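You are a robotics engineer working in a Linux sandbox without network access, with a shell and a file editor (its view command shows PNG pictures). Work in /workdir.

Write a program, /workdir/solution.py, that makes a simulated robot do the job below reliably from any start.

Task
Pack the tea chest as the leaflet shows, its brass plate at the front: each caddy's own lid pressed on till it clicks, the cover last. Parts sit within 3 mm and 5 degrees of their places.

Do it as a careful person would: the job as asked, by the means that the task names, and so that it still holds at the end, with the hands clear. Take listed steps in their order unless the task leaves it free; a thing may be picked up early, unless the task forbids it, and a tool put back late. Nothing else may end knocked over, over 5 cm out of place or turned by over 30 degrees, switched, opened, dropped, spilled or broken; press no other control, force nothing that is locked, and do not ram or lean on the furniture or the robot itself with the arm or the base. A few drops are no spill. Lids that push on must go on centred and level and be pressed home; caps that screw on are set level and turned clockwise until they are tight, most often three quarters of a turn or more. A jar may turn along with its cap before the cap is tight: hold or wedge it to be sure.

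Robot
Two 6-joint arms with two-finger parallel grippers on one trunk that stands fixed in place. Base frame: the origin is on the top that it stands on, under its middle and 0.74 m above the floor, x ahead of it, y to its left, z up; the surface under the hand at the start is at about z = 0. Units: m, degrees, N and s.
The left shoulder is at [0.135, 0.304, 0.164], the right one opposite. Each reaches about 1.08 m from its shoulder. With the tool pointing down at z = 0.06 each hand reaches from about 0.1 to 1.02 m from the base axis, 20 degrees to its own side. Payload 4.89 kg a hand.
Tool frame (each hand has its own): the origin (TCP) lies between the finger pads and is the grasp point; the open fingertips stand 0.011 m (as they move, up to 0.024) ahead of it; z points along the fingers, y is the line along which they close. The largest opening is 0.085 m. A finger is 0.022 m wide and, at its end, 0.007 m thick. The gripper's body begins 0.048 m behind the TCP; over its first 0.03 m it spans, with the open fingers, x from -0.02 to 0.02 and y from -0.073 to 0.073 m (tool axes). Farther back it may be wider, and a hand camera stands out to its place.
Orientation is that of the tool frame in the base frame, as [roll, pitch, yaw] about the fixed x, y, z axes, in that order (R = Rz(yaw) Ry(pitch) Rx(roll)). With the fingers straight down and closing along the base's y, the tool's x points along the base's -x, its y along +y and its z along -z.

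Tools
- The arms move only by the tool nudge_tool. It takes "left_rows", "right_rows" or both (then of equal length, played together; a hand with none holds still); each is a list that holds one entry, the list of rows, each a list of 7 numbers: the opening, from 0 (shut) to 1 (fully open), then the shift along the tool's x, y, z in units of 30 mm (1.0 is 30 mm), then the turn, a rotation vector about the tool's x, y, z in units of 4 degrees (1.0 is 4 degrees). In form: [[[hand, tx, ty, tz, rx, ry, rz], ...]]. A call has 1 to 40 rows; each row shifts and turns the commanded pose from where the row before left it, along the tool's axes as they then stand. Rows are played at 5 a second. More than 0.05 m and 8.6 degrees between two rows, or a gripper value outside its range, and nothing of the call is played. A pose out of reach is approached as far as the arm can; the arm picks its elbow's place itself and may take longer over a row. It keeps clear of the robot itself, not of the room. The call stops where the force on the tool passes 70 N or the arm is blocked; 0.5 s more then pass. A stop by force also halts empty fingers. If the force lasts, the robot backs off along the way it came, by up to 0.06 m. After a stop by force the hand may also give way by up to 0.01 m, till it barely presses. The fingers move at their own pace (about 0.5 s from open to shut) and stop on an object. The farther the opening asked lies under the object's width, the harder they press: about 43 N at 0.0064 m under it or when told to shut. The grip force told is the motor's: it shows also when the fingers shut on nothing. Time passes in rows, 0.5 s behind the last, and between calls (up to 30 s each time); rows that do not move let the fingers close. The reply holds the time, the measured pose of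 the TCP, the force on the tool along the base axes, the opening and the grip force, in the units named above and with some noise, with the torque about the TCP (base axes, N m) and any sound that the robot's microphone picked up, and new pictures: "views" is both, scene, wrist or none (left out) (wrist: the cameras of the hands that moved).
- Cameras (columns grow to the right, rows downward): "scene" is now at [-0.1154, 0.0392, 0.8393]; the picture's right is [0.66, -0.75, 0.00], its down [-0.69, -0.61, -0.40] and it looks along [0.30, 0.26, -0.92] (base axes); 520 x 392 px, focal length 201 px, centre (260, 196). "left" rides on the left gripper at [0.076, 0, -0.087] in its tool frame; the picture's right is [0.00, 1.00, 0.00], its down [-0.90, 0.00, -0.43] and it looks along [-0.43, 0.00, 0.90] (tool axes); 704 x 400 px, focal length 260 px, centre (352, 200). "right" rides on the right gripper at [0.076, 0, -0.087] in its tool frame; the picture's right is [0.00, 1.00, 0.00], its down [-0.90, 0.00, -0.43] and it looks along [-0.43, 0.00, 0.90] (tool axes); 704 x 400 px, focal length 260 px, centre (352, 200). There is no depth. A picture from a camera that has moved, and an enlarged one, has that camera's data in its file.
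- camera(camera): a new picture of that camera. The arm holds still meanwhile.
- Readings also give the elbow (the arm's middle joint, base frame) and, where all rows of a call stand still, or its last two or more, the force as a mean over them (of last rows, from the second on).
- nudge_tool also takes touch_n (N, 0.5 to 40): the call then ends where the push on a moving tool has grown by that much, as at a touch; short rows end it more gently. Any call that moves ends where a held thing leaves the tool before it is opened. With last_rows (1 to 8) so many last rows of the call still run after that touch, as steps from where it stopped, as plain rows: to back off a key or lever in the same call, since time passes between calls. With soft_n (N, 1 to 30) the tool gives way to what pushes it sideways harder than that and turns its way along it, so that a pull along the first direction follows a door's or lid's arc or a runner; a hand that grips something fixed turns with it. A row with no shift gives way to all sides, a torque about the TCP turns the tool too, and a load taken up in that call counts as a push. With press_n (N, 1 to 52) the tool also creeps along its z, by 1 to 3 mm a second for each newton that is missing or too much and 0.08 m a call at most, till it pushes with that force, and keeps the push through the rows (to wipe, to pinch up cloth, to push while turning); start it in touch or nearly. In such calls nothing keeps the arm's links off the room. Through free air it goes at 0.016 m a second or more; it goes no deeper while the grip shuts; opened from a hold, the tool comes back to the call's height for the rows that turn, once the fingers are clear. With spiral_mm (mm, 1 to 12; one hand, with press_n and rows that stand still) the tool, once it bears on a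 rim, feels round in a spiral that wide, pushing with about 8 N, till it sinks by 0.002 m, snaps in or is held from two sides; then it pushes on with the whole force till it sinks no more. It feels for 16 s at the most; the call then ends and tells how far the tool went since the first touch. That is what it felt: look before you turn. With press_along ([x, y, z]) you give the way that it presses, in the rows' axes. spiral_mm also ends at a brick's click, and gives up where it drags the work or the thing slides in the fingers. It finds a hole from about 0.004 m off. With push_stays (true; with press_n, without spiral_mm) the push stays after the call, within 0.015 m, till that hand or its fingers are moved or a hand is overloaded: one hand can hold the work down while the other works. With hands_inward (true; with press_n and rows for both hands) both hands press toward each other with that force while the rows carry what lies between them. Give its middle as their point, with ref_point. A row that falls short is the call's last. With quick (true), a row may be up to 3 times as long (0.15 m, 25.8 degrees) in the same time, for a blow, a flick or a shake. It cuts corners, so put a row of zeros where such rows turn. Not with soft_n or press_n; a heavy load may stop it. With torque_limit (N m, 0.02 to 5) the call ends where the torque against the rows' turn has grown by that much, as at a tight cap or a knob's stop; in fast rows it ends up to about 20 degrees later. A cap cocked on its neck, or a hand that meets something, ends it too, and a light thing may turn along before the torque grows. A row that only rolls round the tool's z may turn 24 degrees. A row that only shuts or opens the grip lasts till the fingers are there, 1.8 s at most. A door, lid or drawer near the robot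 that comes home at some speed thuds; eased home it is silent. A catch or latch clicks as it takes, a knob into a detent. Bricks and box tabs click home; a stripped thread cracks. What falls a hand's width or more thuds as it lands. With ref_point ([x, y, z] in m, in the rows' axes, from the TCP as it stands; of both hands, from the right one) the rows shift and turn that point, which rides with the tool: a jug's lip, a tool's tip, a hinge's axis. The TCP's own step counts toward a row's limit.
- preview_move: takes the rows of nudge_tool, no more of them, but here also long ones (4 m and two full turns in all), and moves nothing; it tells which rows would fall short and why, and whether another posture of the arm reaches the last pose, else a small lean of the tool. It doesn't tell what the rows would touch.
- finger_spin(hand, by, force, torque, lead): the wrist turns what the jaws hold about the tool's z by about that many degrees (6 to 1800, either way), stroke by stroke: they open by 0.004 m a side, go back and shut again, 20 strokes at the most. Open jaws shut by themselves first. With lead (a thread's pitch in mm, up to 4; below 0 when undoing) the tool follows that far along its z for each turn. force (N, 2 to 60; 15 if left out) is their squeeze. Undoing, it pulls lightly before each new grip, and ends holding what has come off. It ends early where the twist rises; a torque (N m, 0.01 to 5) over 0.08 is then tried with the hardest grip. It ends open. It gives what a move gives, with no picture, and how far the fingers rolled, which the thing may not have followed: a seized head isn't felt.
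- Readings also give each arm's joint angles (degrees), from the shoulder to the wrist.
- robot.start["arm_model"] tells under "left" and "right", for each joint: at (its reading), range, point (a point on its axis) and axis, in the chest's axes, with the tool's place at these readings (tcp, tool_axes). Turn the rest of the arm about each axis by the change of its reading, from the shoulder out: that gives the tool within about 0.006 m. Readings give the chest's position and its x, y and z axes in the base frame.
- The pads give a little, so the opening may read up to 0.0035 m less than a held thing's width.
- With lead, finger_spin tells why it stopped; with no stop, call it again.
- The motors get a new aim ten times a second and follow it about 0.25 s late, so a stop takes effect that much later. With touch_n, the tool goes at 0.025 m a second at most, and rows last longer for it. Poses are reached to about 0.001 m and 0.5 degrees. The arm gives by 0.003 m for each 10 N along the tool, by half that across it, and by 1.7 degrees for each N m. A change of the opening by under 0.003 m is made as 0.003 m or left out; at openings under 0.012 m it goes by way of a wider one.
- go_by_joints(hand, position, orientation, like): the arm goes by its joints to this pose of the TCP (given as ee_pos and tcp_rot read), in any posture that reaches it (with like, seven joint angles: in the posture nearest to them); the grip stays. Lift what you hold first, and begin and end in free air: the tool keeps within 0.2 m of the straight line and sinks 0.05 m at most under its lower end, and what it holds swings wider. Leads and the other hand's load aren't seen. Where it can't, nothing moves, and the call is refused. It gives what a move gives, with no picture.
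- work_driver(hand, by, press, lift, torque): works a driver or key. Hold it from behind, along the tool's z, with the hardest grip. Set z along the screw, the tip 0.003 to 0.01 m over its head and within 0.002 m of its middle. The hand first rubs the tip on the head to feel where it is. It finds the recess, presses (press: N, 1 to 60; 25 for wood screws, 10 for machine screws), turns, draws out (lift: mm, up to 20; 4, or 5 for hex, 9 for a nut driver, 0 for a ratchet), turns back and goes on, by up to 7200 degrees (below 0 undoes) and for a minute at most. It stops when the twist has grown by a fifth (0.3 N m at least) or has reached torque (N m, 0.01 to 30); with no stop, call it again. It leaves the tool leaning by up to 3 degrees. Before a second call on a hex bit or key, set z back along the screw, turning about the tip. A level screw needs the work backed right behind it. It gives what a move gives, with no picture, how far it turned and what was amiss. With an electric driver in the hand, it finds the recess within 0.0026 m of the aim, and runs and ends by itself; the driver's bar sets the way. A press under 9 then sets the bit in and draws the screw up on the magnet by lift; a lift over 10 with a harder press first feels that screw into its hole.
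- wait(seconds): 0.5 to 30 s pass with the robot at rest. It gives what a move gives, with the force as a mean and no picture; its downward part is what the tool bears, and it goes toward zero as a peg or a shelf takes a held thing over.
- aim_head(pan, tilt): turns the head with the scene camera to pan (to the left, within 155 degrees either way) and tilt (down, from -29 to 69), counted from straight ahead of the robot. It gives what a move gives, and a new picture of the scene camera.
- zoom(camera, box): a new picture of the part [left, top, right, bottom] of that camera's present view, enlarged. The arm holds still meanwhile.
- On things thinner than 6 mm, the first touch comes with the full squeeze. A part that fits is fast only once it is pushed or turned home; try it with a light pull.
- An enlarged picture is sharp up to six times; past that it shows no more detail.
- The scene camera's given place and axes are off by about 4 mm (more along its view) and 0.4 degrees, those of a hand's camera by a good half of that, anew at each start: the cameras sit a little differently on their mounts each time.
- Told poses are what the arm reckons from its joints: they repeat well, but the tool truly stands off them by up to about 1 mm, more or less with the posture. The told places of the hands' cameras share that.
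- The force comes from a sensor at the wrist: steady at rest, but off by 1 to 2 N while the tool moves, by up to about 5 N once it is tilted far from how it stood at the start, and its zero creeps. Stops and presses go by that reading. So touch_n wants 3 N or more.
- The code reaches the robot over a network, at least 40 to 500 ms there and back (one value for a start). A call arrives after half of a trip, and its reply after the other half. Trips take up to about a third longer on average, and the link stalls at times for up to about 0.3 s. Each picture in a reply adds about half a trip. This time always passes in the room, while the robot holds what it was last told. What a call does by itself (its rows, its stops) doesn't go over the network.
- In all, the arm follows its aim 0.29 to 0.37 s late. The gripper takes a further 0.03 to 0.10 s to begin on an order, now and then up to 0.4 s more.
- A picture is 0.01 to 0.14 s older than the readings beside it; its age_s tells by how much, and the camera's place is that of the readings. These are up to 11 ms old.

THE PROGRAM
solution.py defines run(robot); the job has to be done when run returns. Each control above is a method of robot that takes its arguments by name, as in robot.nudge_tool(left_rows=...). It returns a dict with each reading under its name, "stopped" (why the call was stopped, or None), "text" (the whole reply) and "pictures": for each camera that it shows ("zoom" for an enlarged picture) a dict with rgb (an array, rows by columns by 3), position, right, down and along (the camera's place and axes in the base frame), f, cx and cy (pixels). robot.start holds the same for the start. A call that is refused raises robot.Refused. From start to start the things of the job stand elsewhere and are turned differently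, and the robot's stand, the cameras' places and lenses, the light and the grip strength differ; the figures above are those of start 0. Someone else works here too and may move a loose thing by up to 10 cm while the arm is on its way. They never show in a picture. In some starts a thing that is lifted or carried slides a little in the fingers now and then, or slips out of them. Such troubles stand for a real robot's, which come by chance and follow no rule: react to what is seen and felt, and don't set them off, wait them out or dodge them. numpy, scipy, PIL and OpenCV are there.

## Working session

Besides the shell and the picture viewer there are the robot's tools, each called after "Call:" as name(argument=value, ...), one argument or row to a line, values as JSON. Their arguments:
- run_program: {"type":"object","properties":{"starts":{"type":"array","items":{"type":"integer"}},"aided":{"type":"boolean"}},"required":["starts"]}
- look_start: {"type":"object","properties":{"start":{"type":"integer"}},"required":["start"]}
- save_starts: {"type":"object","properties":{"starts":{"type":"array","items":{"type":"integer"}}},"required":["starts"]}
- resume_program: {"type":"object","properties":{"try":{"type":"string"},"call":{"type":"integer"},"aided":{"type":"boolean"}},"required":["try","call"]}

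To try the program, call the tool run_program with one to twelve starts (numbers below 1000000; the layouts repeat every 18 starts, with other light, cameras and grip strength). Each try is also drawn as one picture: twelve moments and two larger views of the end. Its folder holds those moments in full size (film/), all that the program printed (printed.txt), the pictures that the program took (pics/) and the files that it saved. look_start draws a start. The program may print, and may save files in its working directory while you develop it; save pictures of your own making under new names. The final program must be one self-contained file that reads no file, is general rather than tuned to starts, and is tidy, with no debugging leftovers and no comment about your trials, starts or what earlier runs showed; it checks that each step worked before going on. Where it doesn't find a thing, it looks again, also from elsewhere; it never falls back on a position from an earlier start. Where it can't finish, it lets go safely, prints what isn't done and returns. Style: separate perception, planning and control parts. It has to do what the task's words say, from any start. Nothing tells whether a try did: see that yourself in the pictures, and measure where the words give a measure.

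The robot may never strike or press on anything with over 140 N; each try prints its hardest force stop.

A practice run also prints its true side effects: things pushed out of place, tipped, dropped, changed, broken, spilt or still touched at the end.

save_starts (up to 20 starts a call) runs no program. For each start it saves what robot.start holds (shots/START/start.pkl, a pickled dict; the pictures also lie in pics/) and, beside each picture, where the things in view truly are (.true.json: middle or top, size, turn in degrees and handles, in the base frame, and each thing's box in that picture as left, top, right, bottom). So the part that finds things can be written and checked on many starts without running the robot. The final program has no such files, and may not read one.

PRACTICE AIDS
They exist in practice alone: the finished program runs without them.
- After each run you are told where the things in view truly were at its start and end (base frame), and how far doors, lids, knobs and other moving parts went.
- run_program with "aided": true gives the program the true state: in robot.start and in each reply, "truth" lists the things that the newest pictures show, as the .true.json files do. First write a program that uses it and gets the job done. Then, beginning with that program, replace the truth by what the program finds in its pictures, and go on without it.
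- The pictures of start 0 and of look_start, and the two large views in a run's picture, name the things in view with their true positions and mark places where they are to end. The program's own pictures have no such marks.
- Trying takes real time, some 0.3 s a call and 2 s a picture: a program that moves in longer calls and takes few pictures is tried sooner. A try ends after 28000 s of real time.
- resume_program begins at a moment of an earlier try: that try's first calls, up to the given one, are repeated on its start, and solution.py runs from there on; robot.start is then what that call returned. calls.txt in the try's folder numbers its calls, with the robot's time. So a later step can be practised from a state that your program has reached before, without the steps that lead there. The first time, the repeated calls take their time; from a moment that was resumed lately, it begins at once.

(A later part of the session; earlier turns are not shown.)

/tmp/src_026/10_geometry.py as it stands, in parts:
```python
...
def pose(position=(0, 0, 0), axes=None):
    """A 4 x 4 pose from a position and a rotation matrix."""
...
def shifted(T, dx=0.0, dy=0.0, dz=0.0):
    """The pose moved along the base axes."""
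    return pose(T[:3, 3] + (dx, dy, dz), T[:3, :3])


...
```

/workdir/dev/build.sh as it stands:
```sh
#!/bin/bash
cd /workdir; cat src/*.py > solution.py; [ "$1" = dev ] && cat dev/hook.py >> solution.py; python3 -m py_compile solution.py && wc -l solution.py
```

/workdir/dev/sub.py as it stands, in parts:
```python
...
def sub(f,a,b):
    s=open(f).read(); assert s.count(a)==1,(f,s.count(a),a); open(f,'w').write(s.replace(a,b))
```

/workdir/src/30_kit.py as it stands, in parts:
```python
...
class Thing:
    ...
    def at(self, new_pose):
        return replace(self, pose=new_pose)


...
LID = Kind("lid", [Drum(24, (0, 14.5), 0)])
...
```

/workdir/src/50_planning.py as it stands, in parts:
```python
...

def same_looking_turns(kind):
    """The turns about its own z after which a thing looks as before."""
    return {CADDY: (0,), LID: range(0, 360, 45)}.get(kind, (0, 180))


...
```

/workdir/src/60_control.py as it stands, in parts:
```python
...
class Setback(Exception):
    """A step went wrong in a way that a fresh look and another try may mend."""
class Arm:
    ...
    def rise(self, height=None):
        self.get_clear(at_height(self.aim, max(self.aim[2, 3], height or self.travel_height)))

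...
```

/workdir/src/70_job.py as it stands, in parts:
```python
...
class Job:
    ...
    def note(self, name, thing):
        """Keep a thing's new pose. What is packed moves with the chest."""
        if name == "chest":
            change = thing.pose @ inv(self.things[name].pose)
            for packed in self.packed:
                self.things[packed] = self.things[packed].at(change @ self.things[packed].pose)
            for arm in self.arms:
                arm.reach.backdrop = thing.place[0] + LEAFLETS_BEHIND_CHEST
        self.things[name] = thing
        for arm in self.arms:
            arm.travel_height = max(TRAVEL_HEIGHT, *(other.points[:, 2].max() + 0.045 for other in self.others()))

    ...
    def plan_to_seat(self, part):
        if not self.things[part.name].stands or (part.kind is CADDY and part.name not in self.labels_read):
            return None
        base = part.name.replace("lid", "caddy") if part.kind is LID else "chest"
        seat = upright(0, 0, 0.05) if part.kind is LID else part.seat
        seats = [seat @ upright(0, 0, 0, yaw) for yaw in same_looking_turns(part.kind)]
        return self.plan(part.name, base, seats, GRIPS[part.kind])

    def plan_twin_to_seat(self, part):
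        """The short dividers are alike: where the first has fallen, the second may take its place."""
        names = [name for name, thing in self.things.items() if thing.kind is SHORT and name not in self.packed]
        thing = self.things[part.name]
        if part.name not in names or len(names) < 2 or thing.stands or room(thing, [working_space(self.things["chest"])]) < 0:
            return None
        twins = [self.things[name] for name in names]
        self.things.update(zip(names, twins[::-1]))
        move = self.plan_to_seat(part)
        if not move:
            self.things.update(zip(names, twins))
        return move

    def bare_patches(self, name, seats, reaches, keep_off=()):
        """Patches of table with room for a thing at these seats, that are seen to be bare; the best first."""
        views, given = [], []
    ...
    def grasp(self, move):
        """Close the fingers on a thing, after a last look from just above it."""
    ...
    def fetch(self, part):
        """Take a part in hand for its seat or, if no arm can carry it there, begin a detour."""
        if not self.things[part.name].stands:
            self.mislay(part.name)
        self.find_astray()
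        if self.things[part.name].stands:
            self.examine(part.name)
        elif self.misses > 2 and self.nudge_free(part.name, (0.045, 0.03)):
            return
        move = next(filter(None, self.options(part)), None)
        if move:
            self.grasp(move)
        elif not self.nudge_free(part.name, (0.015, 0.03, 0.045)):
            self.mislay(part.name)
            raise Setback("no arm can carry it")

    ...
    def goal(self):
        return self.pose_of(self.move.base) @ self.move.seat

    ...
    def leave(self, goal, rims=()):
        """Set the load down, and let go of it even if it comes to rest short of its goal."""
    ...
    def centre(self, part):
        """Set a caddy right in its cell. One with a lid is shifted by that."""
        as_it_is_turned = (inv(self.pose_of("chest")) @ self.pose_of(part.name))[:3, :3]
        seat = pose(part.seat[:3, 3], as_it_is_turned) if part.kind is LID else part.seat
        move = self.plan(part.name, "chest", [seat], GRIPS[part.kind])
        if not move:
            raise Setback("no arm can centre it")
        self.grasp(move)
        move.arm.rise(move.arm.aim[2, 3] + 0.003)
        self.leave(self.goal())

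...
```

```bash
cd /workdir; sed -n 260,502p src/50_planning.py | cut -c1-200
```

```text
    end = kind.points[:, 1].max() - 0.008
    offsets = (-0.012, 0.012, -0.042, 0.042, -end, end)
    by_faces = [grip for tip, cost in ((0.017, 0), (0.03, 1.5)) for grip in grips_at(tip, 0.004, CROSSWISE, STEEP, offsets, cost)]
    by_faces += [replace(grip, opening=0.088 * np.sin(np.radians(angle)) + 0.011, righting=pose(axes=turn("y", way * angle)))
                 for angle, tip in ((25, 0.028), (40, 0.021)) for way in (-1, 1)
                 for grip in grips_at(tip, 0.004, CROSSWISE, STEEP[:5], offsets, angle / 6)[::2]]
    by_edges = grips_at(-0.008, 0.044, CROSSWISE, STEEP, offsets, 1)
    by_edges += [replace(grip, grounded=True) for grip in grips_at(0.0015, 0.044, CROSSWISE, STEEP, offsets, 2)]
    by_edges = [replace(grip, cost=grip.cost + 3 * edge_on(apply(grip.tool, HAND_CAMERA[:3, 3]), Thing(kind, pose())))
                for grip in as_it_lies(kind, ON_SIDE, by_edges)]
    return as_it_lies(kind, EITHER_WAY_UP, by_faces) + by_edges


def centred_between_fingers(in_hand, grip):
    """A thing's pose in the tool's axes once the closing fingers have lined it up."""
    lined_up = inv(grip.tool)
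    lined_up[[0, 2], 3] = in_hand[[0, 2], 3]
    return lined_up


def levelled(tool, opening):
    """The pose rolled round its lower fingertip until both tips are at one height."""
    upward = np.sign(tool[2, 1]) * tool[:3, 1]
    tip = pose(apply(tool, (0, 0, fingertip_reach(opening))) - upward * opening / 2)
    roll, _ = Rotation.align_vectors([upward * (1, 1, 0)], [upward])
    return tip @ pose(axes=roll.as_matrix()) @ inv(tip) @ tool


def backed_off(tool, distance):
    return tool @ pose((0, 0, -distance))


# ---------------------------------------------------------------- planning: carries

CARRY_CLEARANCE = 0.085     # of a carried thing's foot above the table
LEAST_ROOM = 0.001
APPROACH = 0.045            # the fingers come to a thing, and leave it, along their length by so much


@dataclass(frozen=True, eq=False)
class Carry:
    """A way to move a thing from where it is to a goal pose."""
    thing: Thing
    grip: Grip
    goal: np.ndarray

    @property
    def pick(self):
        return self.grip.pick(self.thing)

    @property
    def drop(self):
        return self.goal @ self.grip.tool

    @cached_property
    def height(self):
        """The height of the TCP on the way."""
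        load = apply(inv(self.grip.tool), self.thing.kind.points)
        hang = max(-(load @ tool[2, :3]).min() for tool in (self.pick, self.drop))
        return max(CARRY_CLEARANCE + hang, self.pick[2, 3] + 0.03)

    def route(self, reach):
        return reach.route(self.pick, self.drop, self.height)


def room_for_hand(tool, opening, obstacles):
    hand = hand_at(tool, opening)
    return room(hand, obstacles) if hand.points[:, 2].min() > 0 else 0


def fingers_can_close(thing, grip, obstacles):
    """Whether the open fingers fit round a thing, and meet nothing else as they shut."""
    pick = grip.pick(thing)
    return room(hand_at(pick, grip.opening), [thing]) > 0 and all(
        room(hand_at(pick, gap), obstacles) > LEAST_ROOM for gap in np.arange(grip.width, grip.opening, 0.015))


def can_be_gripped(thing, obstacles):
    return any(room_for_hand(grip.pick(thing), grip.opening, obstacles) > LEAST_ROOM and fingers_can_close(thing, grip, obstacles)
               for grip in GRIPS[thing.kind] + spare_grips(thing.kind) if grip.suits(thing))


def cheapest_first(costs):
    return sorted((option for option in costs if np.isfinite(costs[option])), key=costs.get)


class Chooser:
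    """Weighs the ways in which one arm can move a thing without touching the obstacles.

    Picks that bring the fingertips near to a shunned pair of points, where one has failed, come last.
    """

    def __init__(self, reach, obstacles, shunned):
        self.reach, self.obstacles, self.shunned = reach, obstacles, shunned
        self.costs = {}

    def cost(self, tool, opening):
        key = (np.round(tool, 4) + 0.0).tobytes(), opening
        if key not in self.costs:
            self.costs[key] = max(map(self.reach.strain, (tool, backed_off(tool, APPROACH)))) + awkwardness(tool)
            if np.isfinite(self.costs[key]):
                spare = room_for_hand(tool, opening, self.obstacles + self.reach.body(tool))
                self.costs[key] += max(0.008 - spare, 0) / 0.002 if spare > LEAST_ROOM else np.inf
        return self.costs[key]

    def pick_cost(self, thing, grip):
        if not grip.suits(thing):
            return np.inf
        pick = grip.pick(thing)
        tips = grip.fingertips(thing)
        failures = sum(np.exp(-(norm(tips - pair) / 0.03) ** 2) for before in self.shunned for pair in (before, before[::-1]))
        return grip.cost + self.cost(pick, grip.opening) + 4 * abs(pick[2, 1]) + 3.5 * failures

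    def drop_cost(self, grip, goal):
        drop = goal @ grip.tool
        return self.cost(drop, grip.release_opening) if points_down(drop, most_slope=0.05) else np.inf

    def is_clear(self, carry):
        return fingers_can_close(carry.thing, carry.grip, self.obstacles) and all(
            room(carry.thing.at(tool @ inv(carry.grip.tool)), self.reach.body(tool)) > 0.008
            for leg in carry.route(self.reach) for tool in leg[::-2])

    def carries(self, thing, goals, grips):
        """The ways to take a thing to one of the goals, the best first."""
        picks = {grip: self.pick_cost(thing, grip) for grip in grips}
        return filter(self.is_clear, cheapest_first(
            {Carry(thing, grip, goal): picks[grip] + self.drop_cost(grip, goal)
             for grip in cheapest_first(picks) for goal in goals}))

    def endings(self, goals, grips):
        """The grips by which a thing can be set down, each with its best goal; the best first."""
        best = {grip: min(goals, key=lambda goal: self.drop_cost(grip, goal)) for grip in grips}
        costs = {grip: grip.cost + self.drop_cost(grip, goal) for grip, goal in best.items()}
        return {grip: best[grip] for grip in cheapest_first(costs)}

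    def nudges(self, divider, distances):
        """Ways for the shut fingertips to push a divider to where it can be gripped: the first and last tool pose."""
        heading = wrap(np.degrees(np.arctan2(divider.pose[1, 1], divider.pose[0, 1])) - 135, 180) + 135
        for distance, yaw in product(distances, heading + np.array([0, 180, 90, -90])):
            way = turn("z", yaw)[:, 0]
            track = [divider.at(shifted(divider.pose, *way * step)) for step in np.arange(distance, 0, -0.003)]
            if all(room(there, self.obstacles) > -0.0015 for there in track) and can_be_gripped(track[0], self.obstacles):
                rear = divider.points[divider.points @ way < (divider.points @ way).min() + 0.003]
                spot = np.r_[rear.mean(axis=0)[:2] - 0.016 * way[:2], max(rear[:, 2].mean() - 0.005, 0.0015)]
                pushes = ([shifted(tool, *way * step) for step in np.linspace(0, distance + 0.006, 4)]
                          for tool in pressing_poses(self.reach, spot, yaw) if room(hand_at(tool, 0), [divider]) > 0.002)
                yield from islice(((push[0], push[-1]) for push in pushes
                                   if all(np.isfinite(self.cost(tool, 0)) for tool in push)), 2)


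MEETING_POINT = np.array([0.32, 0.0, 0.21])


def meeting_pose(giver, taker, kind, giving, taking):
    """A pose in free air at which a thing can pass from one grip to another, or None. The hands lean apart."""
    if not -0.8 < giving.way @ taking.way < 0.72 or any(
            room(hand_at(backed_off(mover.tool, back), mover.opening), [hand_at(holder.tool, holder.width)]) < 0.006
            for mover, holder in ((taking, giving), (giving, taking)) for back in (0, 0.02)):
        return None
    leaning, _ = Rotation.align_vectors([(0, 0, -1), (0, -giver.sign, 0)], [giving.way + taking.way, giving.way - taking.way])
    poses = {yaw: upright(*MEETING_POINT, yaw) @ pose(axes=leaning.as_matrix()) @ pose(-kind.middle) for yaw in (0, -30, 30)}
    strains = {yaw: giver.strain(there @ giving.tool) + taker.strain(there @ taking.tool) for yaw, there in poses.items()}
    return next((poses[yaw] for yaw in cheapest_first(strains)), None)


def relays(first, second, thing, goals, grips):
    """The chains of carries, by two arms in turn, that take a thing to one of the goals; the best first."""
    def chain(grips_in_turn, goal):
        choosers, carries, held = (first, second, first), [], thing
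        for giver, taker, giving, taking in zip(choosers, choosers[1:], grips_in_turn, grips_in_turn[1:]):
            meeting = meeting_pose(giver.reach, taker.reach, thing.kind, giving, taking)
            if meeting is None:
                return None
            carries.append(Carry(held, giving, meeting))
            held = thing.at(meeting)
        return [*carries, Carry(held, grips_in_turn[-1], goal)] if first.is_clear(carries[0]) else None

    def chains(giving, taking, goal, with_middle):
        def askew(middle):
            return middle.cost + 3 * (abs(middle.way @ giving.way) + abs(middle.way @ taking.way))

        sequences = [[giving, grip, taking] for grip in sorted(plain, key=askew)] if with_middle else [[giving, taking]]
        return islice(filter(None, (chain(sequence, goal) for sequence in sequences)), 1)

    plain = [grip for grip in grips if grip.is_plain]
    picks = cheapest_first({grip: first.pick_cost(thing, grip) for grip in grips})
    picks = list(islice((grip for grip in picks if fingers_can_close(thing, grip, first.obstacles)), 12))
    for last in (second, first) if picks else ():
        endings = last.endings(goals, plain)
        for giving in picks:
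            yield from islice((found for ending in endings.items() for found in chains(giving, *ending, last is first)), 3)


def pressing_poses(reach, point, yaw):
    """Tool poses with the lowest edge of the shut fingertips on a point, those nearest to this yaw first."""
    def cost(tool):
        return reach.strain(tool) + awkwardness(upright(0, 0, 0, -yaw) @ tool)

    tools = [hand_pose(point, yaw + aside, lean) @ pose((0.011 * np.sign(lean), 0, -fingertip_reach(0)))
             for aside in range(-180, 180, 30) for lean in SLIGHT]
    return sorted((tool for tool in tools if np.isfinite(cost(tool))), key=cost)


# ---------------------------------------------------------------- planning: stops on the way to the seat

def seats_in_rack(divider, rack, others):
    """The seats in the rack's axes at which a divider can stand in a free slot, other than the one it is in."""
    def is_free(there):
        return room(there, others) > 0.004 and not (divider.stands and apart(there.pose, divider.pose) < 0.02)

    seats = [upright(x, 0, 0.004, yaw) for x in RACK_SLOTS for yaw in (0, 180)]
    return [seat for seat in seats if is_free(divider.at(rack.pose @ seat))]


def seats_on_table(thing):
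    """The poses round the origin in which a thing may be stood on the table."""
    yaws = (0, 180) if thing.kind is COVER else (0, -30, 30) if thing.kind is CADDY and thing.stands else ALL_ROUND
    return [upright(0, 0, 0, yaw) for yaw in yaws]


def box_round(points, margin=0.0):
    """A kind that is a plain box round these points, down to the table."""
    low, high = points.min(axis=0) - margin, points.max(axis=0) + margin
    return Kind("box", [Block(*zip(low * (1, 1, 0) / MM, high / MM))])


def working_space(thing):
    """The room that a hand may need round a thing."""
    return Thing(box_round(thing.points, 0.02 if thing.stands else 0.07), pose())


def free_patches(thing, seats, chest, reaches, obstacles):
    """Patches of table for a thing at these seats, clear of the obstacles and in good reach; the best first."""
    def cost(place):
        distances = [reach.distance(place[:3, 3]) for reach in reaches]
        return sum(5 * max(0.3 - d, d - 0.8, 0) for d in distances) + apart(place, thing.pose)

    box = box_round(np.vstack([thing.at(seat).points for seat in seats]), 0.008 if thing.kind is COVER else 0.025)
    xs = np.arange(0.16, chest.place[0] + LEAFLETS_BEHIND_CHEST - 0.015 - box.points[:, 0].max(), 0.01)
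    ys = chest.place[1] + np.arange(-0.5, 0.39 + box.points[:, 1].max(), 0.02)
    places = sorted((upright(x, y) for x in xs for y in ys), key=cost)
    return (patch for patch in (Thing(box, place) for place in places)
            if room(patch, obstacles) > 0.005 and all(room(obstacle, [patch]) > 0.005 for obstacle in obstacles))
```

```bash
cd /workdir; for r in 049_start103 049_start112 049_start113; do echo == $r; n=$(grep -n "SETBACK grasp" runs/$r/log.txt | grep -v "not where" | head -1 | cut -d: -f1); sed -n "$((n-8)),$((n+22))p" runs/$r/log.txt | grep -v "SETBACK install\|\] install\|picture#\|preview" | cut -c1-165; done
```

```text
== 049_start103
[335 429s] grasp white caddy
[337 433s]   fit#43 refit caddy 0.89 (212.7,83.9,0.0 y-11.5 t0.0) moved[-0.2  0.3  0. ] 
[339 435s]       at (213.2,84.3,118.5 y33.2 t0.1) aim [212.7  83.9 118.8] F [ 0.1 -0.4  0.1] M [3. 2. 1.] 6
[340 437s]    stopped stopped in row 2 (right hand): the force on the tool changed by as much as was asked; the commanded pose now l heard None gap 0.0852 0.0591
[340 437s]       at (213.1,84.1,78.9 y33.2 t0.1) aim [212.7  83.9  73.8] F [-0.1 -0.1  1.5] M [ 0. -3.  1.] 6
[340 437s] mislay white caddy
[342 440s]       at (212.9,84.2,124.0 y33.7 t0.1) aim [213.1  84.2 123.9] F [-0.2 -0.9  0.7] M [10.  0.  0.]
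[342 440s] SETBACK grasp the right arm stopped: stopped in row 2 (right hand): the force on the tool changed by as much as was asked; the commanded pose now lies on 
[343 441s] locate white caddy   
[352 450s]   ANYHOW caddy 0.2 round [213.  84.  30.] s0.77 at [249.   40.3  29.8] tilt 0 
[361 471s]   ANYHOW caddy 0.05 round [249.  40.  30.] s0.87 at [249.1  40.9  30.6] tilt 0 
[361 471s] examine white caddy
[364 482s]   fit#50 refit caddy 0.88 (248.9,40.8,0.3 y48.8 t0.2) moved[-0.2 -0.  -0. ] 
[364 482s] read_label  white caddy
[364 482s]   label True 
[364 482s] plan white caddy chest  
[365 482s]   -> right pick (248.9,40.8,74.1 y35.9 t0.0) drop (259.2,434.4,82.0 y44.8 t0.0) w 0.043 open 0.059  righting 0 chest
[365 482s] grasp white caddy
[367 486s]   fit#51 refit caddy 0.89 (248.8,41.3,0.3 y-9.1 t0.0) moved[-0.   0.6  0. ] 
[369 488s]       at (248.7,41.5,119.2 y35.8 t0.1) aim [248.8  41.3 119.1] F [-0.3 -0.4  0.2] M [ 5. -4.  1.] 6
== 049_start112
[457 630s] grasp yellow lid
[459 633s]   fit#61 refit lid 0.98 (437.3,-112.9,0.0 y-0.0 t0.0) moved[ 0.1 -0.   0. ] 
[461 637s]       at (437.0,-113.1,68.7 y45.0 t0.1) aim [ 437.3 -112.9   68.7] F [0.6 0.6 0.5] M [-6.  8.  1.] 6
[462 640s]    stopped stopped in row 2 (left hand): the force on the tool changed by as much as was asked; the commanded pose now li heard None gap 0.0644 0.0851
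[462 640s]       at (437.5,-113.4,33.0 y45.0 t0.2) aim [ 437.3 -112.9   23.7] F [0.6 0.8 1.6] M [-3. 16. -1.] 6
[462 640s] mislay yellow lid
[464 642s]       at (437.3,-113.2,77.7 y45.0 t0.1) aim [ 437.6 -113.6   78. ] F [ 0.4  0.7 -0.2] M [-9.  6. -2.]
[464 642s] SETBACK grasp the left arm stopped: stopped in row 2 (left hand): the force on the tool changed by as much as was asked; the commanded pose now lies on th
[465 644s] locate yellow lid   
[474 654s]   ANYHOW lid 0.2 round [ 437. -113.    7.] s0.91 at [396.8 -71.8   7.3] tilt 0 
[483 675s]   ANYHOW lid 0.05 round [397. -72.   7.] s0.95 at [397.1 -71.8   7.2] tilt 0 
[483 675s] examine yellow lid
[486 685s]   fit#68 refit lid 0.95 (397.3,-71.9,-0.0 y172.4 t0.0) moved[ 0.2 -0.1  0. ] 
[486 685s] plan yellow lid yellow caddy  
[487 685s]   -> left pick (402.9,-67.6,26.3 y37.4 t20.0) drop (324.1,-79.0,84.3 y-45.4 t20.0) w 0.048 open 0.064  righting 0 yellow caddy
[487 685s] grasp yellow lid
[489 689s]   fit#69 refit lid 0.99 (396.5,-72.3,-0.0 y172.4 t0.0) moved[-0.8 -0.4  0. ] 
[491 692s]       at (414.5,-57.9,68.8 y37.6 t20.1) aim [414.4 -58.6  68.5] F [-0.1  0.5 -0.1] M [-2. -1.  1.] 6
[492 695s]       at (401.9,-67.7,26.4 y37.5 t20.1) aim [402.2 -68.   26.3] F [-0.1  0.6 -0.3] M [-3.  1.  1.] 6
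[493 697s]   gap 0.0476
== 049_start113
[398 497s] grasp green lid
[400 499s]   fit#61 refit lid 0.83 (366.1,-345.0,0.0 y-0.0 t0.0) moved[-0.2 -0.1  0. ] 
[402 502s]       at (366.7,-345.1,68.6 y-0.0 t0.1) aim [ 366.1 -345.    68.7] F [-0.6 -0.3  0.9] M [ 4. -9.  1.] 6
[403 505s]    stopped stopped in row 2 (left hand): the force on the tool changed by as much as was asked; the commanded pose now li heard None gap 0.0645 0.0852
[403 505s]       at (365.9,-345.6,32.9 y-0.0 t0.0) aim [ 366.1 -345.    23.7] F [-0.7  0.3  1.8] M [ 8. -7.  0.] 6
[403 505s] mislay green lid
[405 507s]       at (365.8,-345.4,77.4 y-0.0 t0.1) aim [ 365.9 -345.6   77.9] F [-0.5 -0.3  0. ] M [ 6. -5.  0.]
[405 507s] SETBACK grasp the left arm stopped: stopped in row 2 (left hand): the force on the tool changed by as much as was asked; the commanded pose now lies on th
[406 508s] locate green lid   
[415 517s]   ANYHOW lid 0.2 round [ 366. -345.    7.] s0.94 at [ 335.8 -300.1    7.3] tilt 0 
[424 536s]   ANYHOW lid 0.05 round [ 336. -300.    7.] s0.94 at [ 336.3 -299.8    7.2] tilt 0 
[424 536s] examine green lid
[427 545s]   fit#68 refit lid 0.98 (336.5,-299.9,0.0 y-0.0 t0.0) moved[ 0.2 -0.1  0. ] 
[427 545s] plan green lid green caddy  
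[428 545s]   -> left pick (336.5,-299.9,23.7 y-0.0 t0.0) drop (316.2,44.9,81.8 y-44.6 t0.0) w 0.048 open 0.064  righting 0 green caddy
[428 545s] grasp green lid
[430 547s]   fit#69 refit lid 0.84 (336.3,-299.8,0.0 y-0.0 t0.0) moved[-0.2  0.1  0. ] 
[432 550s]       at (335.8,-299.8,69.0 y-0.0 t0.1) aim [ 336.3 -299.8   68.7] F [-0.4 -0.2  0.8] M [ 3. -5.  1.] 6
[433 552s]       at (336.1,-299.9,24.6 y-0.0 t0.1) aim [ 336.3 -299.8   23.7] F [-1.  -0.3  0.8] M [  3. -16.   2.] 6
[434 554s]   gap 0.0477
```

```bash
cd /workdir; cat dev/sub.py | cut -c1-200; cat dev/mkdrop.sh | cut -c1-200; cat dev/drop*.py 2>/dev/null | cut -c1-200 | head -50
```

```text
P,F,L,C,J,K,G,S=['/workdir/src/'+n+'.py' for n in ('40_perception','45_finding','50_planning','60_control','70_job','30_kit','10_geometry','20_shapes')]
def sub(f,a,b):
    s=open(f).read(); assert s.count(a)==1,(f,s.count(a),a); open(f,'w').write(s.replace(a,b))
#!/bin/bash
cd /workdir; dev/build.sh dev; cat dev/hook_drop.py >> solution.py; echo "$1" >> solution.py; python3 -m py_compile solution.py
from runs import *
def drops(pat):
    out=[]
    for d in sorted(glob.glob(f'/workdir/runs/{pat}')):
        r=d.split('/')[-1]; G={}
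        for i,q in enumerate(runlog(r)):
            if 'drop' in q: G.setdefault(q['drop'],dict(run=r,name=q['drop'],spot=q['spot'],true=q['true'],area=[],close=[]))[q['role']].append(i)
        out+=G.values()
    return out
if __name__=='__main__':
    D=drops(sys.argv[1])
    for n,g in enumerate(D): t=g['true']; print(n,g['run'],g['name'],len(g['area']),len(g['close']),t and (t['centre'],t['tilt'],t['foot_top_z'],round(float(norm(t['centre'][:2]-g['spot'])),2)))
    a,b=int(sys.argv[2]),int(sys.argv[3])
    sheet([rview(runlog(g['run'])[(g['close'] or g['area'])[0]]).rgb for g in D[a:b]],'/workdir/pics/a.png',4,0.55,[f"{n} {g['name']}" for n,g in list(enumerate(D))[a:b]])
```

```bash
cd /workdir; cat dev/hook_drop.py | cut -c1-220; cat > dev/e16.py <<'E'
from sub import *
sub(J, '''        """Keep a thing's new pose. What is packed moves with the chest."""
''', '''        """Keep a thing's new pose. What is packed moves with the chest, and a caddy with the lid that is on it."""
        if thing.kind is LID and name in self.home:
            caddy = self.things[caddy_for(name)]
            self.things[caddy_for(name)] = caddy.at(shifted(caddy.pose, *(thing.place - caddy.place)[:2]))
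''')
sub(J, '''base = part.name.replace("lid", "caddy") if''', '''base = caddy_for(part.name) if''')
sub(L, '''def same_looking_turns(kind):''', '''def caddy_for(lid):
    return lid.replace("lid", "caddy")


def same_looking_turns(kind):''')
sub(J, '''        """Set a caddy right in its cell. One with a lid is shifted by that."""''', '''        """Set a caddy right in its cell, if an arm can get at it. One with a lid is shifted by that."""''')
sub(J, '''        if not move:
            raise Setback("no arm can centre it")
        self.grasp(move)
        move.arm.rise(move.arm.aim[2, 3] + 0.003)
        self.leave(self.goal())
''', '''        if move:
            self.grasp(move)
            move.arm.rise(move.arm.aim[2, 3] + 0.003)
            self.leave(self.goal())
''')
E
cd dev && python3 e16.py && cd .. && grep -n "def shifted" -A4 src/10_geometry.py; dev/mkdrop.sh '_P = {CADDY: .25, LID: .25, COVER: .5}; _MOST = 3; _ONLY = (LONG, SHORT, CADDY, LID, COVER); _TMAX = 3000'
```

```text
# ======== induced drops ========
_install = Job.install; _over = Job.bring_over; _DROPPED = set(); _rng = None
def _bring(job):
    global _rng
    _rng = _rng or np.random.default_rng(int(abs(job.things['chest'].place[0]) * 1e7))
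    m = job.move; arm = m.arm; kind = m.carry.thing.kind
    key = m.name if m.base not in (None, 'rack') else None
    if key and key not in _DROPPED and not _DROPPED.add(key) and _rng.random() < _P.get(kind, 0) and len(_GONE) < _MOST:
        _GONE.append(key)
        up = at_height(arm.aim, m.carry.height)
        poses = [at_height(arm.aim, z) for z in np.linspace(arm.aim[2, 3], m.carry.height, 4)[1:]] + [t for leg in arm.reach.route(up, at_height(m.carry.drop, m.carry.height + .015), m.carry.height) for t in leg]
        k = int(min(_rng.geometric(.2), len(poses))); poses = (poses + [poses[-1]] * 2)[:k + 2]
        rows = arm.rows(poses); rr = list(rows.values())[0][0]
        for r in rr[k:]: r[0] = (m.carry.grip.width + 0.008) / 0.085
        arm.read(arm.robot.nudge_tool(**rows)); arm.aim, arm.aim_known = arm.tool, False
        _log('DROP', m.name, k, 'of', len(poses)); print('DROP', m.name)
        arm.set_opening(0)
        raise Setback('induced drop')
    _over(job)
_GONE = []
Job.bring_over = _bring
def _inst(job, part):
    if part.kind not in _ONLY: raise SystemError
    _install(job, part)
Job.install = _inst
29:def shifted(T, dx=0.0, dy=0.0, dz=0.0):
30-    """The pose moved along the base axes."""
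31-    return pose(T[:3, 3] + (dx, dy, dz), T[:3, :3])
32-
33-
2644 solution.py
```

Call:
run_program(
  starts=[115,116,117,118,119,120,121,126],
)

```text
start 115: the program ran to its end; ended at 1647 s after 1010 calls; force stops 0; side effects: none; picture: runs/051_start115/film.png
truly, at the start (base frame, m): long divider middle [0.287, 0.67, 0.026], turned -90.0 degrees; green tea caddy middle [0.302, 0.204, 0.03], turned -95.0 degrees; red tea caddy middle [0.091, 0.168, 0.03], turned -69.0 degrees; yellow tea caddy middle [0.298, 0.285, 0.03], turned -81.0 degrees; white tea caddy middle [0.266, 0.124, 0.03], turned -54.0 degrees; black tea caddy middle [0.188, 0.172, 0.03], turned -88.0 degrees; chest cover middle [0.385, 0.643, 0.037], turned -90.0 degrees; green caddy lid middle [0.442, 0.133, 0.008], turned -92.0 degrees; red caddy lid middle [0.375, 0.285, 0.008], turned -8.0 degrees; yellow caddy lid middle [0.408, 0.355, 0.008], turned 92.0 degrees; blue caddy lid middle [0.392, 0.203, 0.008], turned -90.0 degrees; white caddy lid middle [0.448, 0.271, 0.008], turned -96.0 degrees; black caddy lid middle [0.405, 0.43, 0.008], turned -111.0 degrees; leaflet middle [0.588, 0.435, 0.133], turned -90.0 degrees; tea chest middle [0.287, 0.435, 0.021], turned -90.0 degrees; tea glass middle [0.445, -0.075, 0.053], turned -90.0 degrees
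truly, at the end (base frame, m): long divider middle [0.29, 0.437, 0.03], turned -90.0 degrees; short divider middle [0.29, 0.466, 0.03], turned -180.0 degrees; short divider middle [0.289, 0.408, 0.03], turned -180.0 degrees; green tea caddy middle [0.318, 0.496, 0.038], turned -91.0 degrees; red tea caddy middle [0.319, 0.438, 0.038], turned -91.0 degrees; yellow tea caddy middle [0.318, 0.377, 0.04], turned -88.0 degrees; blue tea caddy middle [0.26, 0.496, 0.038], turned -90.0 degrees; white tea caddy middle [0.261, 0.437, 0.038], turned -91.0 degrees; black tea caddy middle [0.262, 0.379, 0.038], turned -91.0 degrees; chest cover middle [0.358, 0.499, 0.067], turned -87.0 degrees; green caddy lid middle [0.318, 0.496, 0.066], turned -47.0 degrees; red caddy lid middle [0.319, 0.438, 0.066], turned -55.0 degrees; yellow caddy lid middle [0.318, 0.375, 0.067], turned 94.0 degrees; blue caddy lid middle [0.259, 0.496, 0.066], turned -135.0 degrees; white caddy lid middle [0.261, 0.437, 0.066], turned -143.0 degrees; black caddy lid middle [0.262, 0.379, 0.066], turned -156.0 degrees
DROP green caddy
green caddy: induced drop
blue caddy: the blue caddy was not where it had been
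DROP cover
cover: induced drop
cover: the cover is nowhere to be seen
cover: the cover is nowhere to be seen
cover: the cover is nowhere to be seen
cover: the cover is nowhere to be seen
cover: the cover is nowhere to be seen
cover: the cover is nowhere to be seen
cover: the cover is nowhere to be seen
cover: the cover is nowhere to be seen
cover: the cover is nowhere to be seen
Not done: cover
15 done real 1951 cpu 267 sim 1647 calls 1010 pics 162

start 116: the program ran to its end; ended at 1092 s after 718 calls; force stops 0; side effects: none; picture: runs/051_start116/film.png
truly, at the start (base frame, m): long divider middle [0.337, 0.27, 0.026], turned -90.0 degrees; short divider middle [0.297, 0.27, 0.026], turned -90.0 degrees; short divider middle [0.257, 0.27, 0.026], turned -90.0 degrees; green tea caddy middle [0.332, -0.21, 0.03], turned -92.0 degrees; red tea caddy middle [0.135, -0.248, 0.03], turned -58.0 degrees; yellow tea caddy middle [0.334, -0.122, 0.03], turned -94.0 degrees; blue tea caddy middle [0.16, 0.001, 0.03], turned -124.0 degrees; white tea caddy middle [0.34, -0.317, 0.03], turned -63.0 degrees; black tea caddy middle [0.248, -0.238, 0.03], turned -98.0 degrees; chest cover middle [0.436, 0.259, 0.037], turned -93.0 degrees; green caddy lid middle [0.488, -0.223, 0.008], turned -86.0 degrees; red caddy lid middle [0.407, -0.119, 0.008], turned -91.0 degrees; yellow caddy lid middle [0.458, -0.054, 0.008], turned -92.0 degrees; blue caddy lid middle [0.405, -0.207, 0.008], turned -81.0 degrees; white caddy lid middle [0.476, -0.123, 0.008], turned -78.0 degrees; black caddy lid middle [0.47, 0.088, 0.008], turned 22.0 degrees
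truly, at the end (base frame, m): long divider middle [0.338, 0.035, 0.03], turned -89.0 degrees; short divider middle [0.337, 0.064, 0.03], turned 0.0 degrees; short divider middle [0.338, 0.006, 0.03], turned 0.0 degrees; green tea caddy middle [0.368, 0.093, 0.038], turned -89.0 degrees; red tea caddy middle [0.368, 0.034, 0.038], turned -89.0 degrees; yellow tea caddy middle [0.368, -0.023, 0.038], turned -90.0 degrees; blue tea caddy middle [0.309, 0.093, 0.038], turned -89.0 degrees; white tea caddy middle [0.309, 0.036, 0.038], turned -90.0 degrees; chest cover middle [0.338, 0.035, 0.071], turned -90.0 degrees; green caddy lid middle [0.368, 0.093, 0.066], turned -131.0 degrees; red caddy lid middle [0.368, 0.034, 0.066], turned -91.0 degrees; yellow caddy lid middle [0.368, -0.023, 0.066], turned -92.0 degrees; blue caddy lid middle [0.309, 0.093, 0.066], turned -125.0 degrees; white caddy lid middle [0.309, 0.035, 0.066], turned -123.0 degrees; black caddy lid middle [0.309, -0.022, 0.066], turned -41.0 degrees; tea chest middle [0.337, 0.035, 0.021], turned -90.0 degrees
blue caddy: the fingers did not close on it
DROP black lid
black lid: induced drop
The tea chest is packed.
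16 done real 1065 cpu 83 sim 1092 calls 718 pics 104

start 117: the program ran to its end; ended at 1723 s after 1045 calls; force stops 0; side effects: none; picture: runs/051_start117/film.png
truly, at the start (base frame, m): long divider middle [0.337, 0.67, 0.026], turned -90.0 degrees; short divider middle [0.297, 0.67, 0.026], turned -90.0 degrees; short divider middle [0.257, 0.67, 0.026], turned -90.0 degrees; green tea caddy middle [0.337, 0.2, 0.03], turned -90.0 degrees; red tea caddy middle [0.177, 0.161, 0.03], turned -86.0 degrees; yellow tea caddy middle [0.332, 0.289, 0.03], turned -90.0 degrees; blue tea caddy middle [0.21, 0.306, 0.03], turned -76.0 degrees; white tea caddy middle [0.276, 0.099, 0.03], turned -80.0 degrees; black tea caddy middle [0.254, 0.2, 0.03], turned -90.0 degrees; chest cover middle [0.431, 0.669, 0.037], turned -96.0 degrees; green caddy lid middle [0.495, 0.105, 0.008], turned -105.0 degrees; red caddy lid middle [0.429, 0.284, 0.008], turned -96.0 degrees; yellow caddy lid middle [0.449, 0.364, 0.008], turned -96.0 degrees; blue caddy lid middle [0.431, 0.189, 0.008], turned -76.0 degrees; white caddy lid middle [0.511, 0.242, 0.008], turned -112.0 degrees; black caddy lid middle [0.45, 0.43, 0.008], turned -90.0 degrees
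truly, at the end (base frame, m): long divider middle [0.339, 0.437, 0.03], turned 90.0 degrees; short divider middle [0.339, 0.465, 0.03], turned -180.0 degrees; short divider middle [0.339, 0.408, 0.03], turned -180.0 degrees; green tea caddy middle [0.369, 0.494, 0.038], turned -88.0 degrees; red tea caddy middle [0.369, 0.436, 0.038], turned -90.0 degrees; yellow tea caddy middle [0.369, 0.378, 0.038], turned -90.0 degrees; blue tea caddy middle [0.309, 0.495, 0.038], turned -90.0 degrees; white tea caddy middle [0.311, 0.436, 0.038], turned -90.0 degrees; black tea caddy middle [0.311, 0.379, 0.038], turned -90.0 degrees; chest cover middle [0.338, 0.437, 0.071], turned -90.0 degrees; green caddy lid middle [0.369, 0.494, 0.066], turned -149.0 degrees; red caddy lid middle [0.369, 0.436, 0.066], turned -141.0 degrees; yellow caddy lid middle [0.369, 0.378, 0.066], turned -95.0 degrees; blue caddy lid middle [0.309, 0.495, 0.066], turned -121.0 degrees; white caddy lid middle [0.311, 0.436, 0.066], turned -156.0 degrees; black caddy lid middle [0.311, 0.379, 0.066], turned -135.0 degrees
DROP green caddy
green caddy: induced drop
DROP red caddy
red caddy: induced drop
DROP white caddy
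white caddy: induced drop
black caddy: the fingers did not close on it
The tea chest is packed.
16 done real 2446 cpu 400 sim 1722 calls 1045 pics 146

start 118: the simulator could not run this start; take another

start 119: the program ran to its end; ended at 1638 s after 896 calls; force stops 0; side effects: none; picture: runs/051_start119/film.png
truly, at the start (base frame, m): long divider middle [0.337, 0.27, 0.026], turned -90.0 degrees; short divider middle [0.297, 0.27, 0.026], turned -90.0 degrees; short divider middle [0.257, 0.27, 0.026], turned -90.0 degrees; green tea caddy middle [0.332, -0.205, 0.03], turned -180.0 degrees; red tea caddy middle [0.143, -0.246, 0.03], turned -75.0 degrees; yellow tea caddy middle [0.34, -0.12, 0.03], turned -88.0 degrees; blue tea caddy middle [0.176, -0.071, 0.03], turned -70.0 degrees; white tea caddy middle [0.245, -0.295, 0.03], turned -102.0 degrees; black tea caddy middle [0.197, -0.15, 0.03], turned -66.0 degrees; chest cover middle [0.424, 0.285, 0.037], turned -89.0 degrees; green caddy lid middle [0.422, -0.302, 0.008], turned 176.0 degrees; red caddy lid middle [0.409, -0.129, 0.008], turned -99.0 degrees; yellow caddy lid middle [0.459, -0.039, 0.008], turned -83.0 degrees; blue caddy lid middle [0.441, -0.228, 0.008], turned -94.0 degrees; white caddy lid middle [0.478, -0.157, 0.008], turned 178.0 degrees; black caddy lid middle [0.461, 0.08, 0.008], turned -101.0 degrees
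truly, at the end (base frame, m): long divider middle [0.338, 0.037, 0.03], turned 89.0 degrees; short divider middle [0.339, 0.065, 0.03], turned 180.0 degrees; short divider middle [0.337, 0.007, 0.03], turned 180.0 degrees; green tea caddy middle [0.368, 0.093, 0.038], turned -90.0 degrees; red tea caddy middle [0.367, 0.035, 0.038], turned -91.0 degrees; yellow tea caddy middle [0.366, -0.023, 0.038], turned -90.0 degrees; blue tea caddy middle [0.31, 0.093, 0.038], turned -90.0 degrees; white tea caddy middle [0.31, 0.036, 0.038], turned -91.0 degrees; chest cover middle [0.338, 0.036, 0.071], turned -90.0 degrees; green caddy lid middle [0.368, 0.093, 0.066], turned 176.0 degrees; red caddy lid middle [0.367, 0.035, 0.066], turned -54.0 degrees; yellow caddy lid middle [0.366, -0.023, 0.066], turned -38.0 degrees; blue caddy lid middle [0.31, 0.093, 0.066], turned -51.0 degrees; white caddy lid middle [0.31, 0.036, 0.066], turned 132.0 degrees; black caddy lid middle [0.308, -0.022, 0.066], turned -62.0 degrees; tea chest middle [0.337, 0.036, 0.021], turned -90.0 degrees
DROP yellow caddy
yellow caddy: induced drop
yellow caddy: the yellow caddy was not where it had been
DROP black caddy
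black caddy: induced drop
DROP black lid
black lid: induced drop
The tea chest is packed.
16 done real 2902 cpu 706 sim 1637 calls 896 pics 127

start 120: the program ran to its end; ended at 1706 s after 1194 calls; force stops 0; side effects: none; picture: runs/051_start120/film.png
truly, at the start (base frame, m): long divider middle [0.337, 0.27, 0.026], turned -90.0 degrees; short divider middle [0.297, 0.27, 0.026], turned -90.0 degrees; short divider middle [0.257, 0.27, 0.026], turned -90.0 degrees; green tea caddy middle [0.328, -0.194, 0.03], turned -91.0 degrees; red tea caddy middle [0.151, -0.239, 0.03], turned -124.0 degrees; yellow tea caddy middle [0.342, -0.121, 0.03], turned -92.0 degrees; blue tea caddy middle [0.182, -0.013, 0.03], turned -124.0 degrees; white tea caddy middle [0.31, -0.308, 0.03], turned -109.0 degrees; black tea caddy middle [0.243, -0.124, 0.03], turned -126.0 degrees; chest cover middle [0.435, 0.262, 0.037], turned -95.0 degrees; green caddy lid middle [0.431, -0.322, 0.008], turned 70.0 degrees; red caddy lid middle [0.409, -0.13, 0.008], turned -90.0 degrees; yellow caddy lid middle [0.482, -0.055, 0.008], turned -119.0 degrees; blue caddy lid middle [0.469, -0.214, 0.008], turned -73.0 degrees; white caddy lid middle [0.484, -0.134, 0.008], turned -89.0 degrees; black caddy lid middle [0.457, 0.056, 0.008], turned -127.0 degrees
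truly, at the end (base frame, m): long divider middle [0.337, 0.034, 0.03], turned -91.0 degrees; short divider middle [0.337, 0.063, 0.03], turned 179.0 degrees; short divider middle [0.336, 0.005, 0.03], turned 180.0 degrees; green tea caddy middle [0.367, 0.092, 0.038], turned -92.0 degrees; red tea caddy middle [0.367, 0.033, 0.038], turned -90.0 degrees; yellow tea caddy middle [0.366, -0.025, 0.038], turned -91.0 degrees; blue tea caddy middle [0.309, 0.092, 0.038], turned -89.0 degrees; white tea caddy middle [0.308, 0.034, 0.038], turned -91.0 degrees; black tea caddy middle [0.307, -0.025, 0.038], turned -92.0 degrees; chest cover middle [0.337, 0.034, 0.071], turned -90.0 degrees; green caddy lid middle [0.367, 0.092, 0.066], turned 18.0 degrees; red caddy lid middle [0.367, 0.033, 0.066], turned -45.0 degrees; yellow caddy lid middle [0.366, -0.025, 0.066], turned -75.0 degrees; blue caddy lid middle [0.309, 0.092, 0.066], turned -117.0 degrees; white caddy lid middle [0.308, 0.034, 0.066], turned -46.0 degrees; black caddy lid middle [0.307, -0.025, 0.066], turned -83.0 degrees
green caddy: the fingers did not close on it
DROP green caddy
green caddy: induced drop
DROP red caddy
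red caddy: induced drop
white caddy: the white caddy was not where it had been
DROP green lid
green lid: induced drop
green lid: its goal is out of reach
green lid: its goal is out of reach
black lid: it caught on a rim
The tea chest is packed.
16 done real 5559 cpu 2416 sim 1706 calls 1194 pics 146

start 121: the program ran to its end; ended at 1420 s after 1001 calls; force stops 0; side effects: none; picture: runs/051_start121/film.png
truly, at the start (base frame, m): long divider middle [0.287, 0.67, 0.026], turned -90.0 degrees; short divider middle [0.247, 0.67, 0.026], turned -90.0 degrees; short divider middle [0.207, 0.67, 0.026], turned -90.0 degrees; green tea caddy middle [0.297, 0.205, 0.03], turned -85.0 degrees; red tea caddy middle [0.129, 0.237, 0.03], turned -77.0 degrees; yellow tea caddy middle [0.298, 0.293, 0.03], turned -80.0 degrees; blue tea caddy middle [0.207, 0.266, 0.03], turned -92.0 degrees; white tea caddy middle [0.214, 0.084, 0.03], turned -101.0 degrees; black tea caddy middle [0.21, 0.181, 0.03], turned -80.0 degrees; chest cover middle [0.407, 0.68, 0.037], turned -90.0 degrees; green caddy lid middle [0.362, 0.125, 0.008], turned -96.0 degrees; red caddy lid middle [0.372, 0.283, 0.008], turned -83.0 degrees; yellow caddy lid middle [0.417, 0.356, 0.008], turned -82.0 degrees; blue caddy lid middle [0.429, 0.175, 0.008], turned -92.0 degrees; white caddy lid middle [0.442, 0.279, 0.008], turned -91.0 degrees; black caddy lid middle [0.404, 0.476, 0.008], turned -86.0 degrees
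truly, at the end (base frame, m): long divider middle [0.29, 0.437, 0.03], turned -90.0 degrees; short divider middle [0.29, 0.466, 0.03], turned 180.0 degrees; short divider middle [0.29, 0.408, 0.03], turned 179.0 degrees; green tea caddy middle [0.319, 0.494, 0.038], turned -91.0 degrees; red tea caddy middle [0.318, 0.437, 0.038], turned -91.0 degrees; yellow tea caddy middle [0.319, 0.379, 0.038], turned -91.0 degrees; blue tea caddy middle [0.262, 0.495, 0.038], turned -90.0 degrees; black tea caddy middle [0.26, 0.38, 0.038], turned -90.0 degrees; chest cover middle [0.289, 0.437, 0.071], turned -90.0 degrees; green caddy lid middle [0.319, 0.494, 0.066], turned -52.0 degrees; red caddy lid middle [0.318, 0.437, 0.066], turned -118.0 degrees; yellow caddy lid middle [0.319, 0.379, 0.066], turned -82.0 degrees; blue caddy lid middle [0.262, 0.495, 0.066], turned -137.0 degrees; white caddy lid middle [0.26, 0.437, 0.066], turned -122.0 degrees; black caddy lid middle [0.26, 0.38, 0.066], turned -130.0 degrees; tea chest middle [0.289, 0.437, 0.021], turned -90.0 degrees
DROP green caddy
green caddy: induced drop
blue caddy: the fingers did not close on it
DROP red lid
red lid: induced drop
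DROP white lid
white lid: induced drop
The tea chest is packed.
16 done real 1569 cpu 164 sim 1420 calls 1001 pics 147

start 126: the simulator could not run this start; take another
```

```bash
cd /workdir; ls -la runs/051_start118 runs/051_start126 runs/049_start90 2>&1 | cut -c1-150 | head -30; free -m; n=$(grep -n "DROP cover" runs/051_start115/log.txt | cut -d: -f1); sed -n "$n,\$p" runs/051_start115/log.txt | grep "ANYHOW\|DROP" | head -12 | cut -c1-170
```

```text
runs/049_start90:
total 204
drwxr-xr-x   4 agent agent   4096 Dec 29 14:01 .
drwxr-xr-x 189 agent agent   4096 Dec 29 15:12 ..
drwxr-xr-x   2 agent agent  20480 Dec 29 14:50 .link
-rw-r--r--   1 agent agent  30700 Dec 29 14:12 log.txt
drwxr-xr-x   2 agent agent   4096 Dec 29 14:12 pics
-rw-r--r--   1 agent agent    139 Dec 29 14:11 printed.txt
-rw-r--r--   1 agent agent 129513 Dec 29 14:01 solution.py

runs/051_start118:
total 204
drwxr-xr-x   4 agent agent   4096 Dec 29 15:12 .
drwxr-xr-x 189 agent agent   4096 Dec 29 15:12 ..
drwxr-xr-x   2 agent agent  20480 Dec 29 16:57 .link
-rw-r--r--   1 agent agent  29136 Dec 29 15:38 log.txt
drwxr-xr-x   2 agent agent   4096 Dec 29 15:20 pics
-rw-r--r--   1 agent agent     41 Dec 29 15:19 printed.txt
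-rw-r--r--   1 agent agent 131276 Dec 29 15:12 solution.py

runs/051_start126:
total 212
drwxr-xr-x   4 agent agent   4096 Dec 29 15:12 .
drwxr-xr-x 189 agent agent   4096 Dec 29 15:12 ..
drwxr-xr-x   2 agent agent  24576 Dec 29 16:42 .link
-rw-r--r--   1 agent agent  30564 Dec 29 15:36 log.txt
drwxr-xr-x   2 agent agent   4096 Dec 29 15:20 pics
-rw-r--r--   1 agent agent     41 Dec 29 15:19 printed.txt
-rw-r--r--   1 agent agent 131276 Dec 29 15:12 solution.py
               total        used        free      shared  buff/cache   available
Mem:            3984         374        3592          13         268        3610
Swap:              0           0           0
[847 1244s] DROP cover 6 of 8
[858 1258s]   ANYHOW cover 0.2 round [346. 442.  36.] None
[867 1282s]   ANYHOW cover 0.2 round [410. 437.  36.] None
[892 1323s]   ANYHOW cover 0.2 round [150. 437.  36.] None
[905 1358s]   ANYHOW cover 0.2 round [346. 442.  36.] None
[914 1382s]   ANYHOW cover 0.2 round [410. 657.  36.] None
[923 1407s]   ANYHOW cover 0.2 round [410. 217.  36.] None
[932 1435s]   ANYHOW cover 0.2 round [150. 657.  36.] None
[941 1460s]   ANYHOW cover 0.2 round [150. 217.  36.] None
[950 1484s]   ANYHOW cover 0.2 round [410. 877.  36.] None
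[959 1508s]   ANYHOW cover 0.2 round [410.  -3.  36.] None
[968 1535s]   ANYHOW cover 0.2 round [150. 877.  36.] None
```

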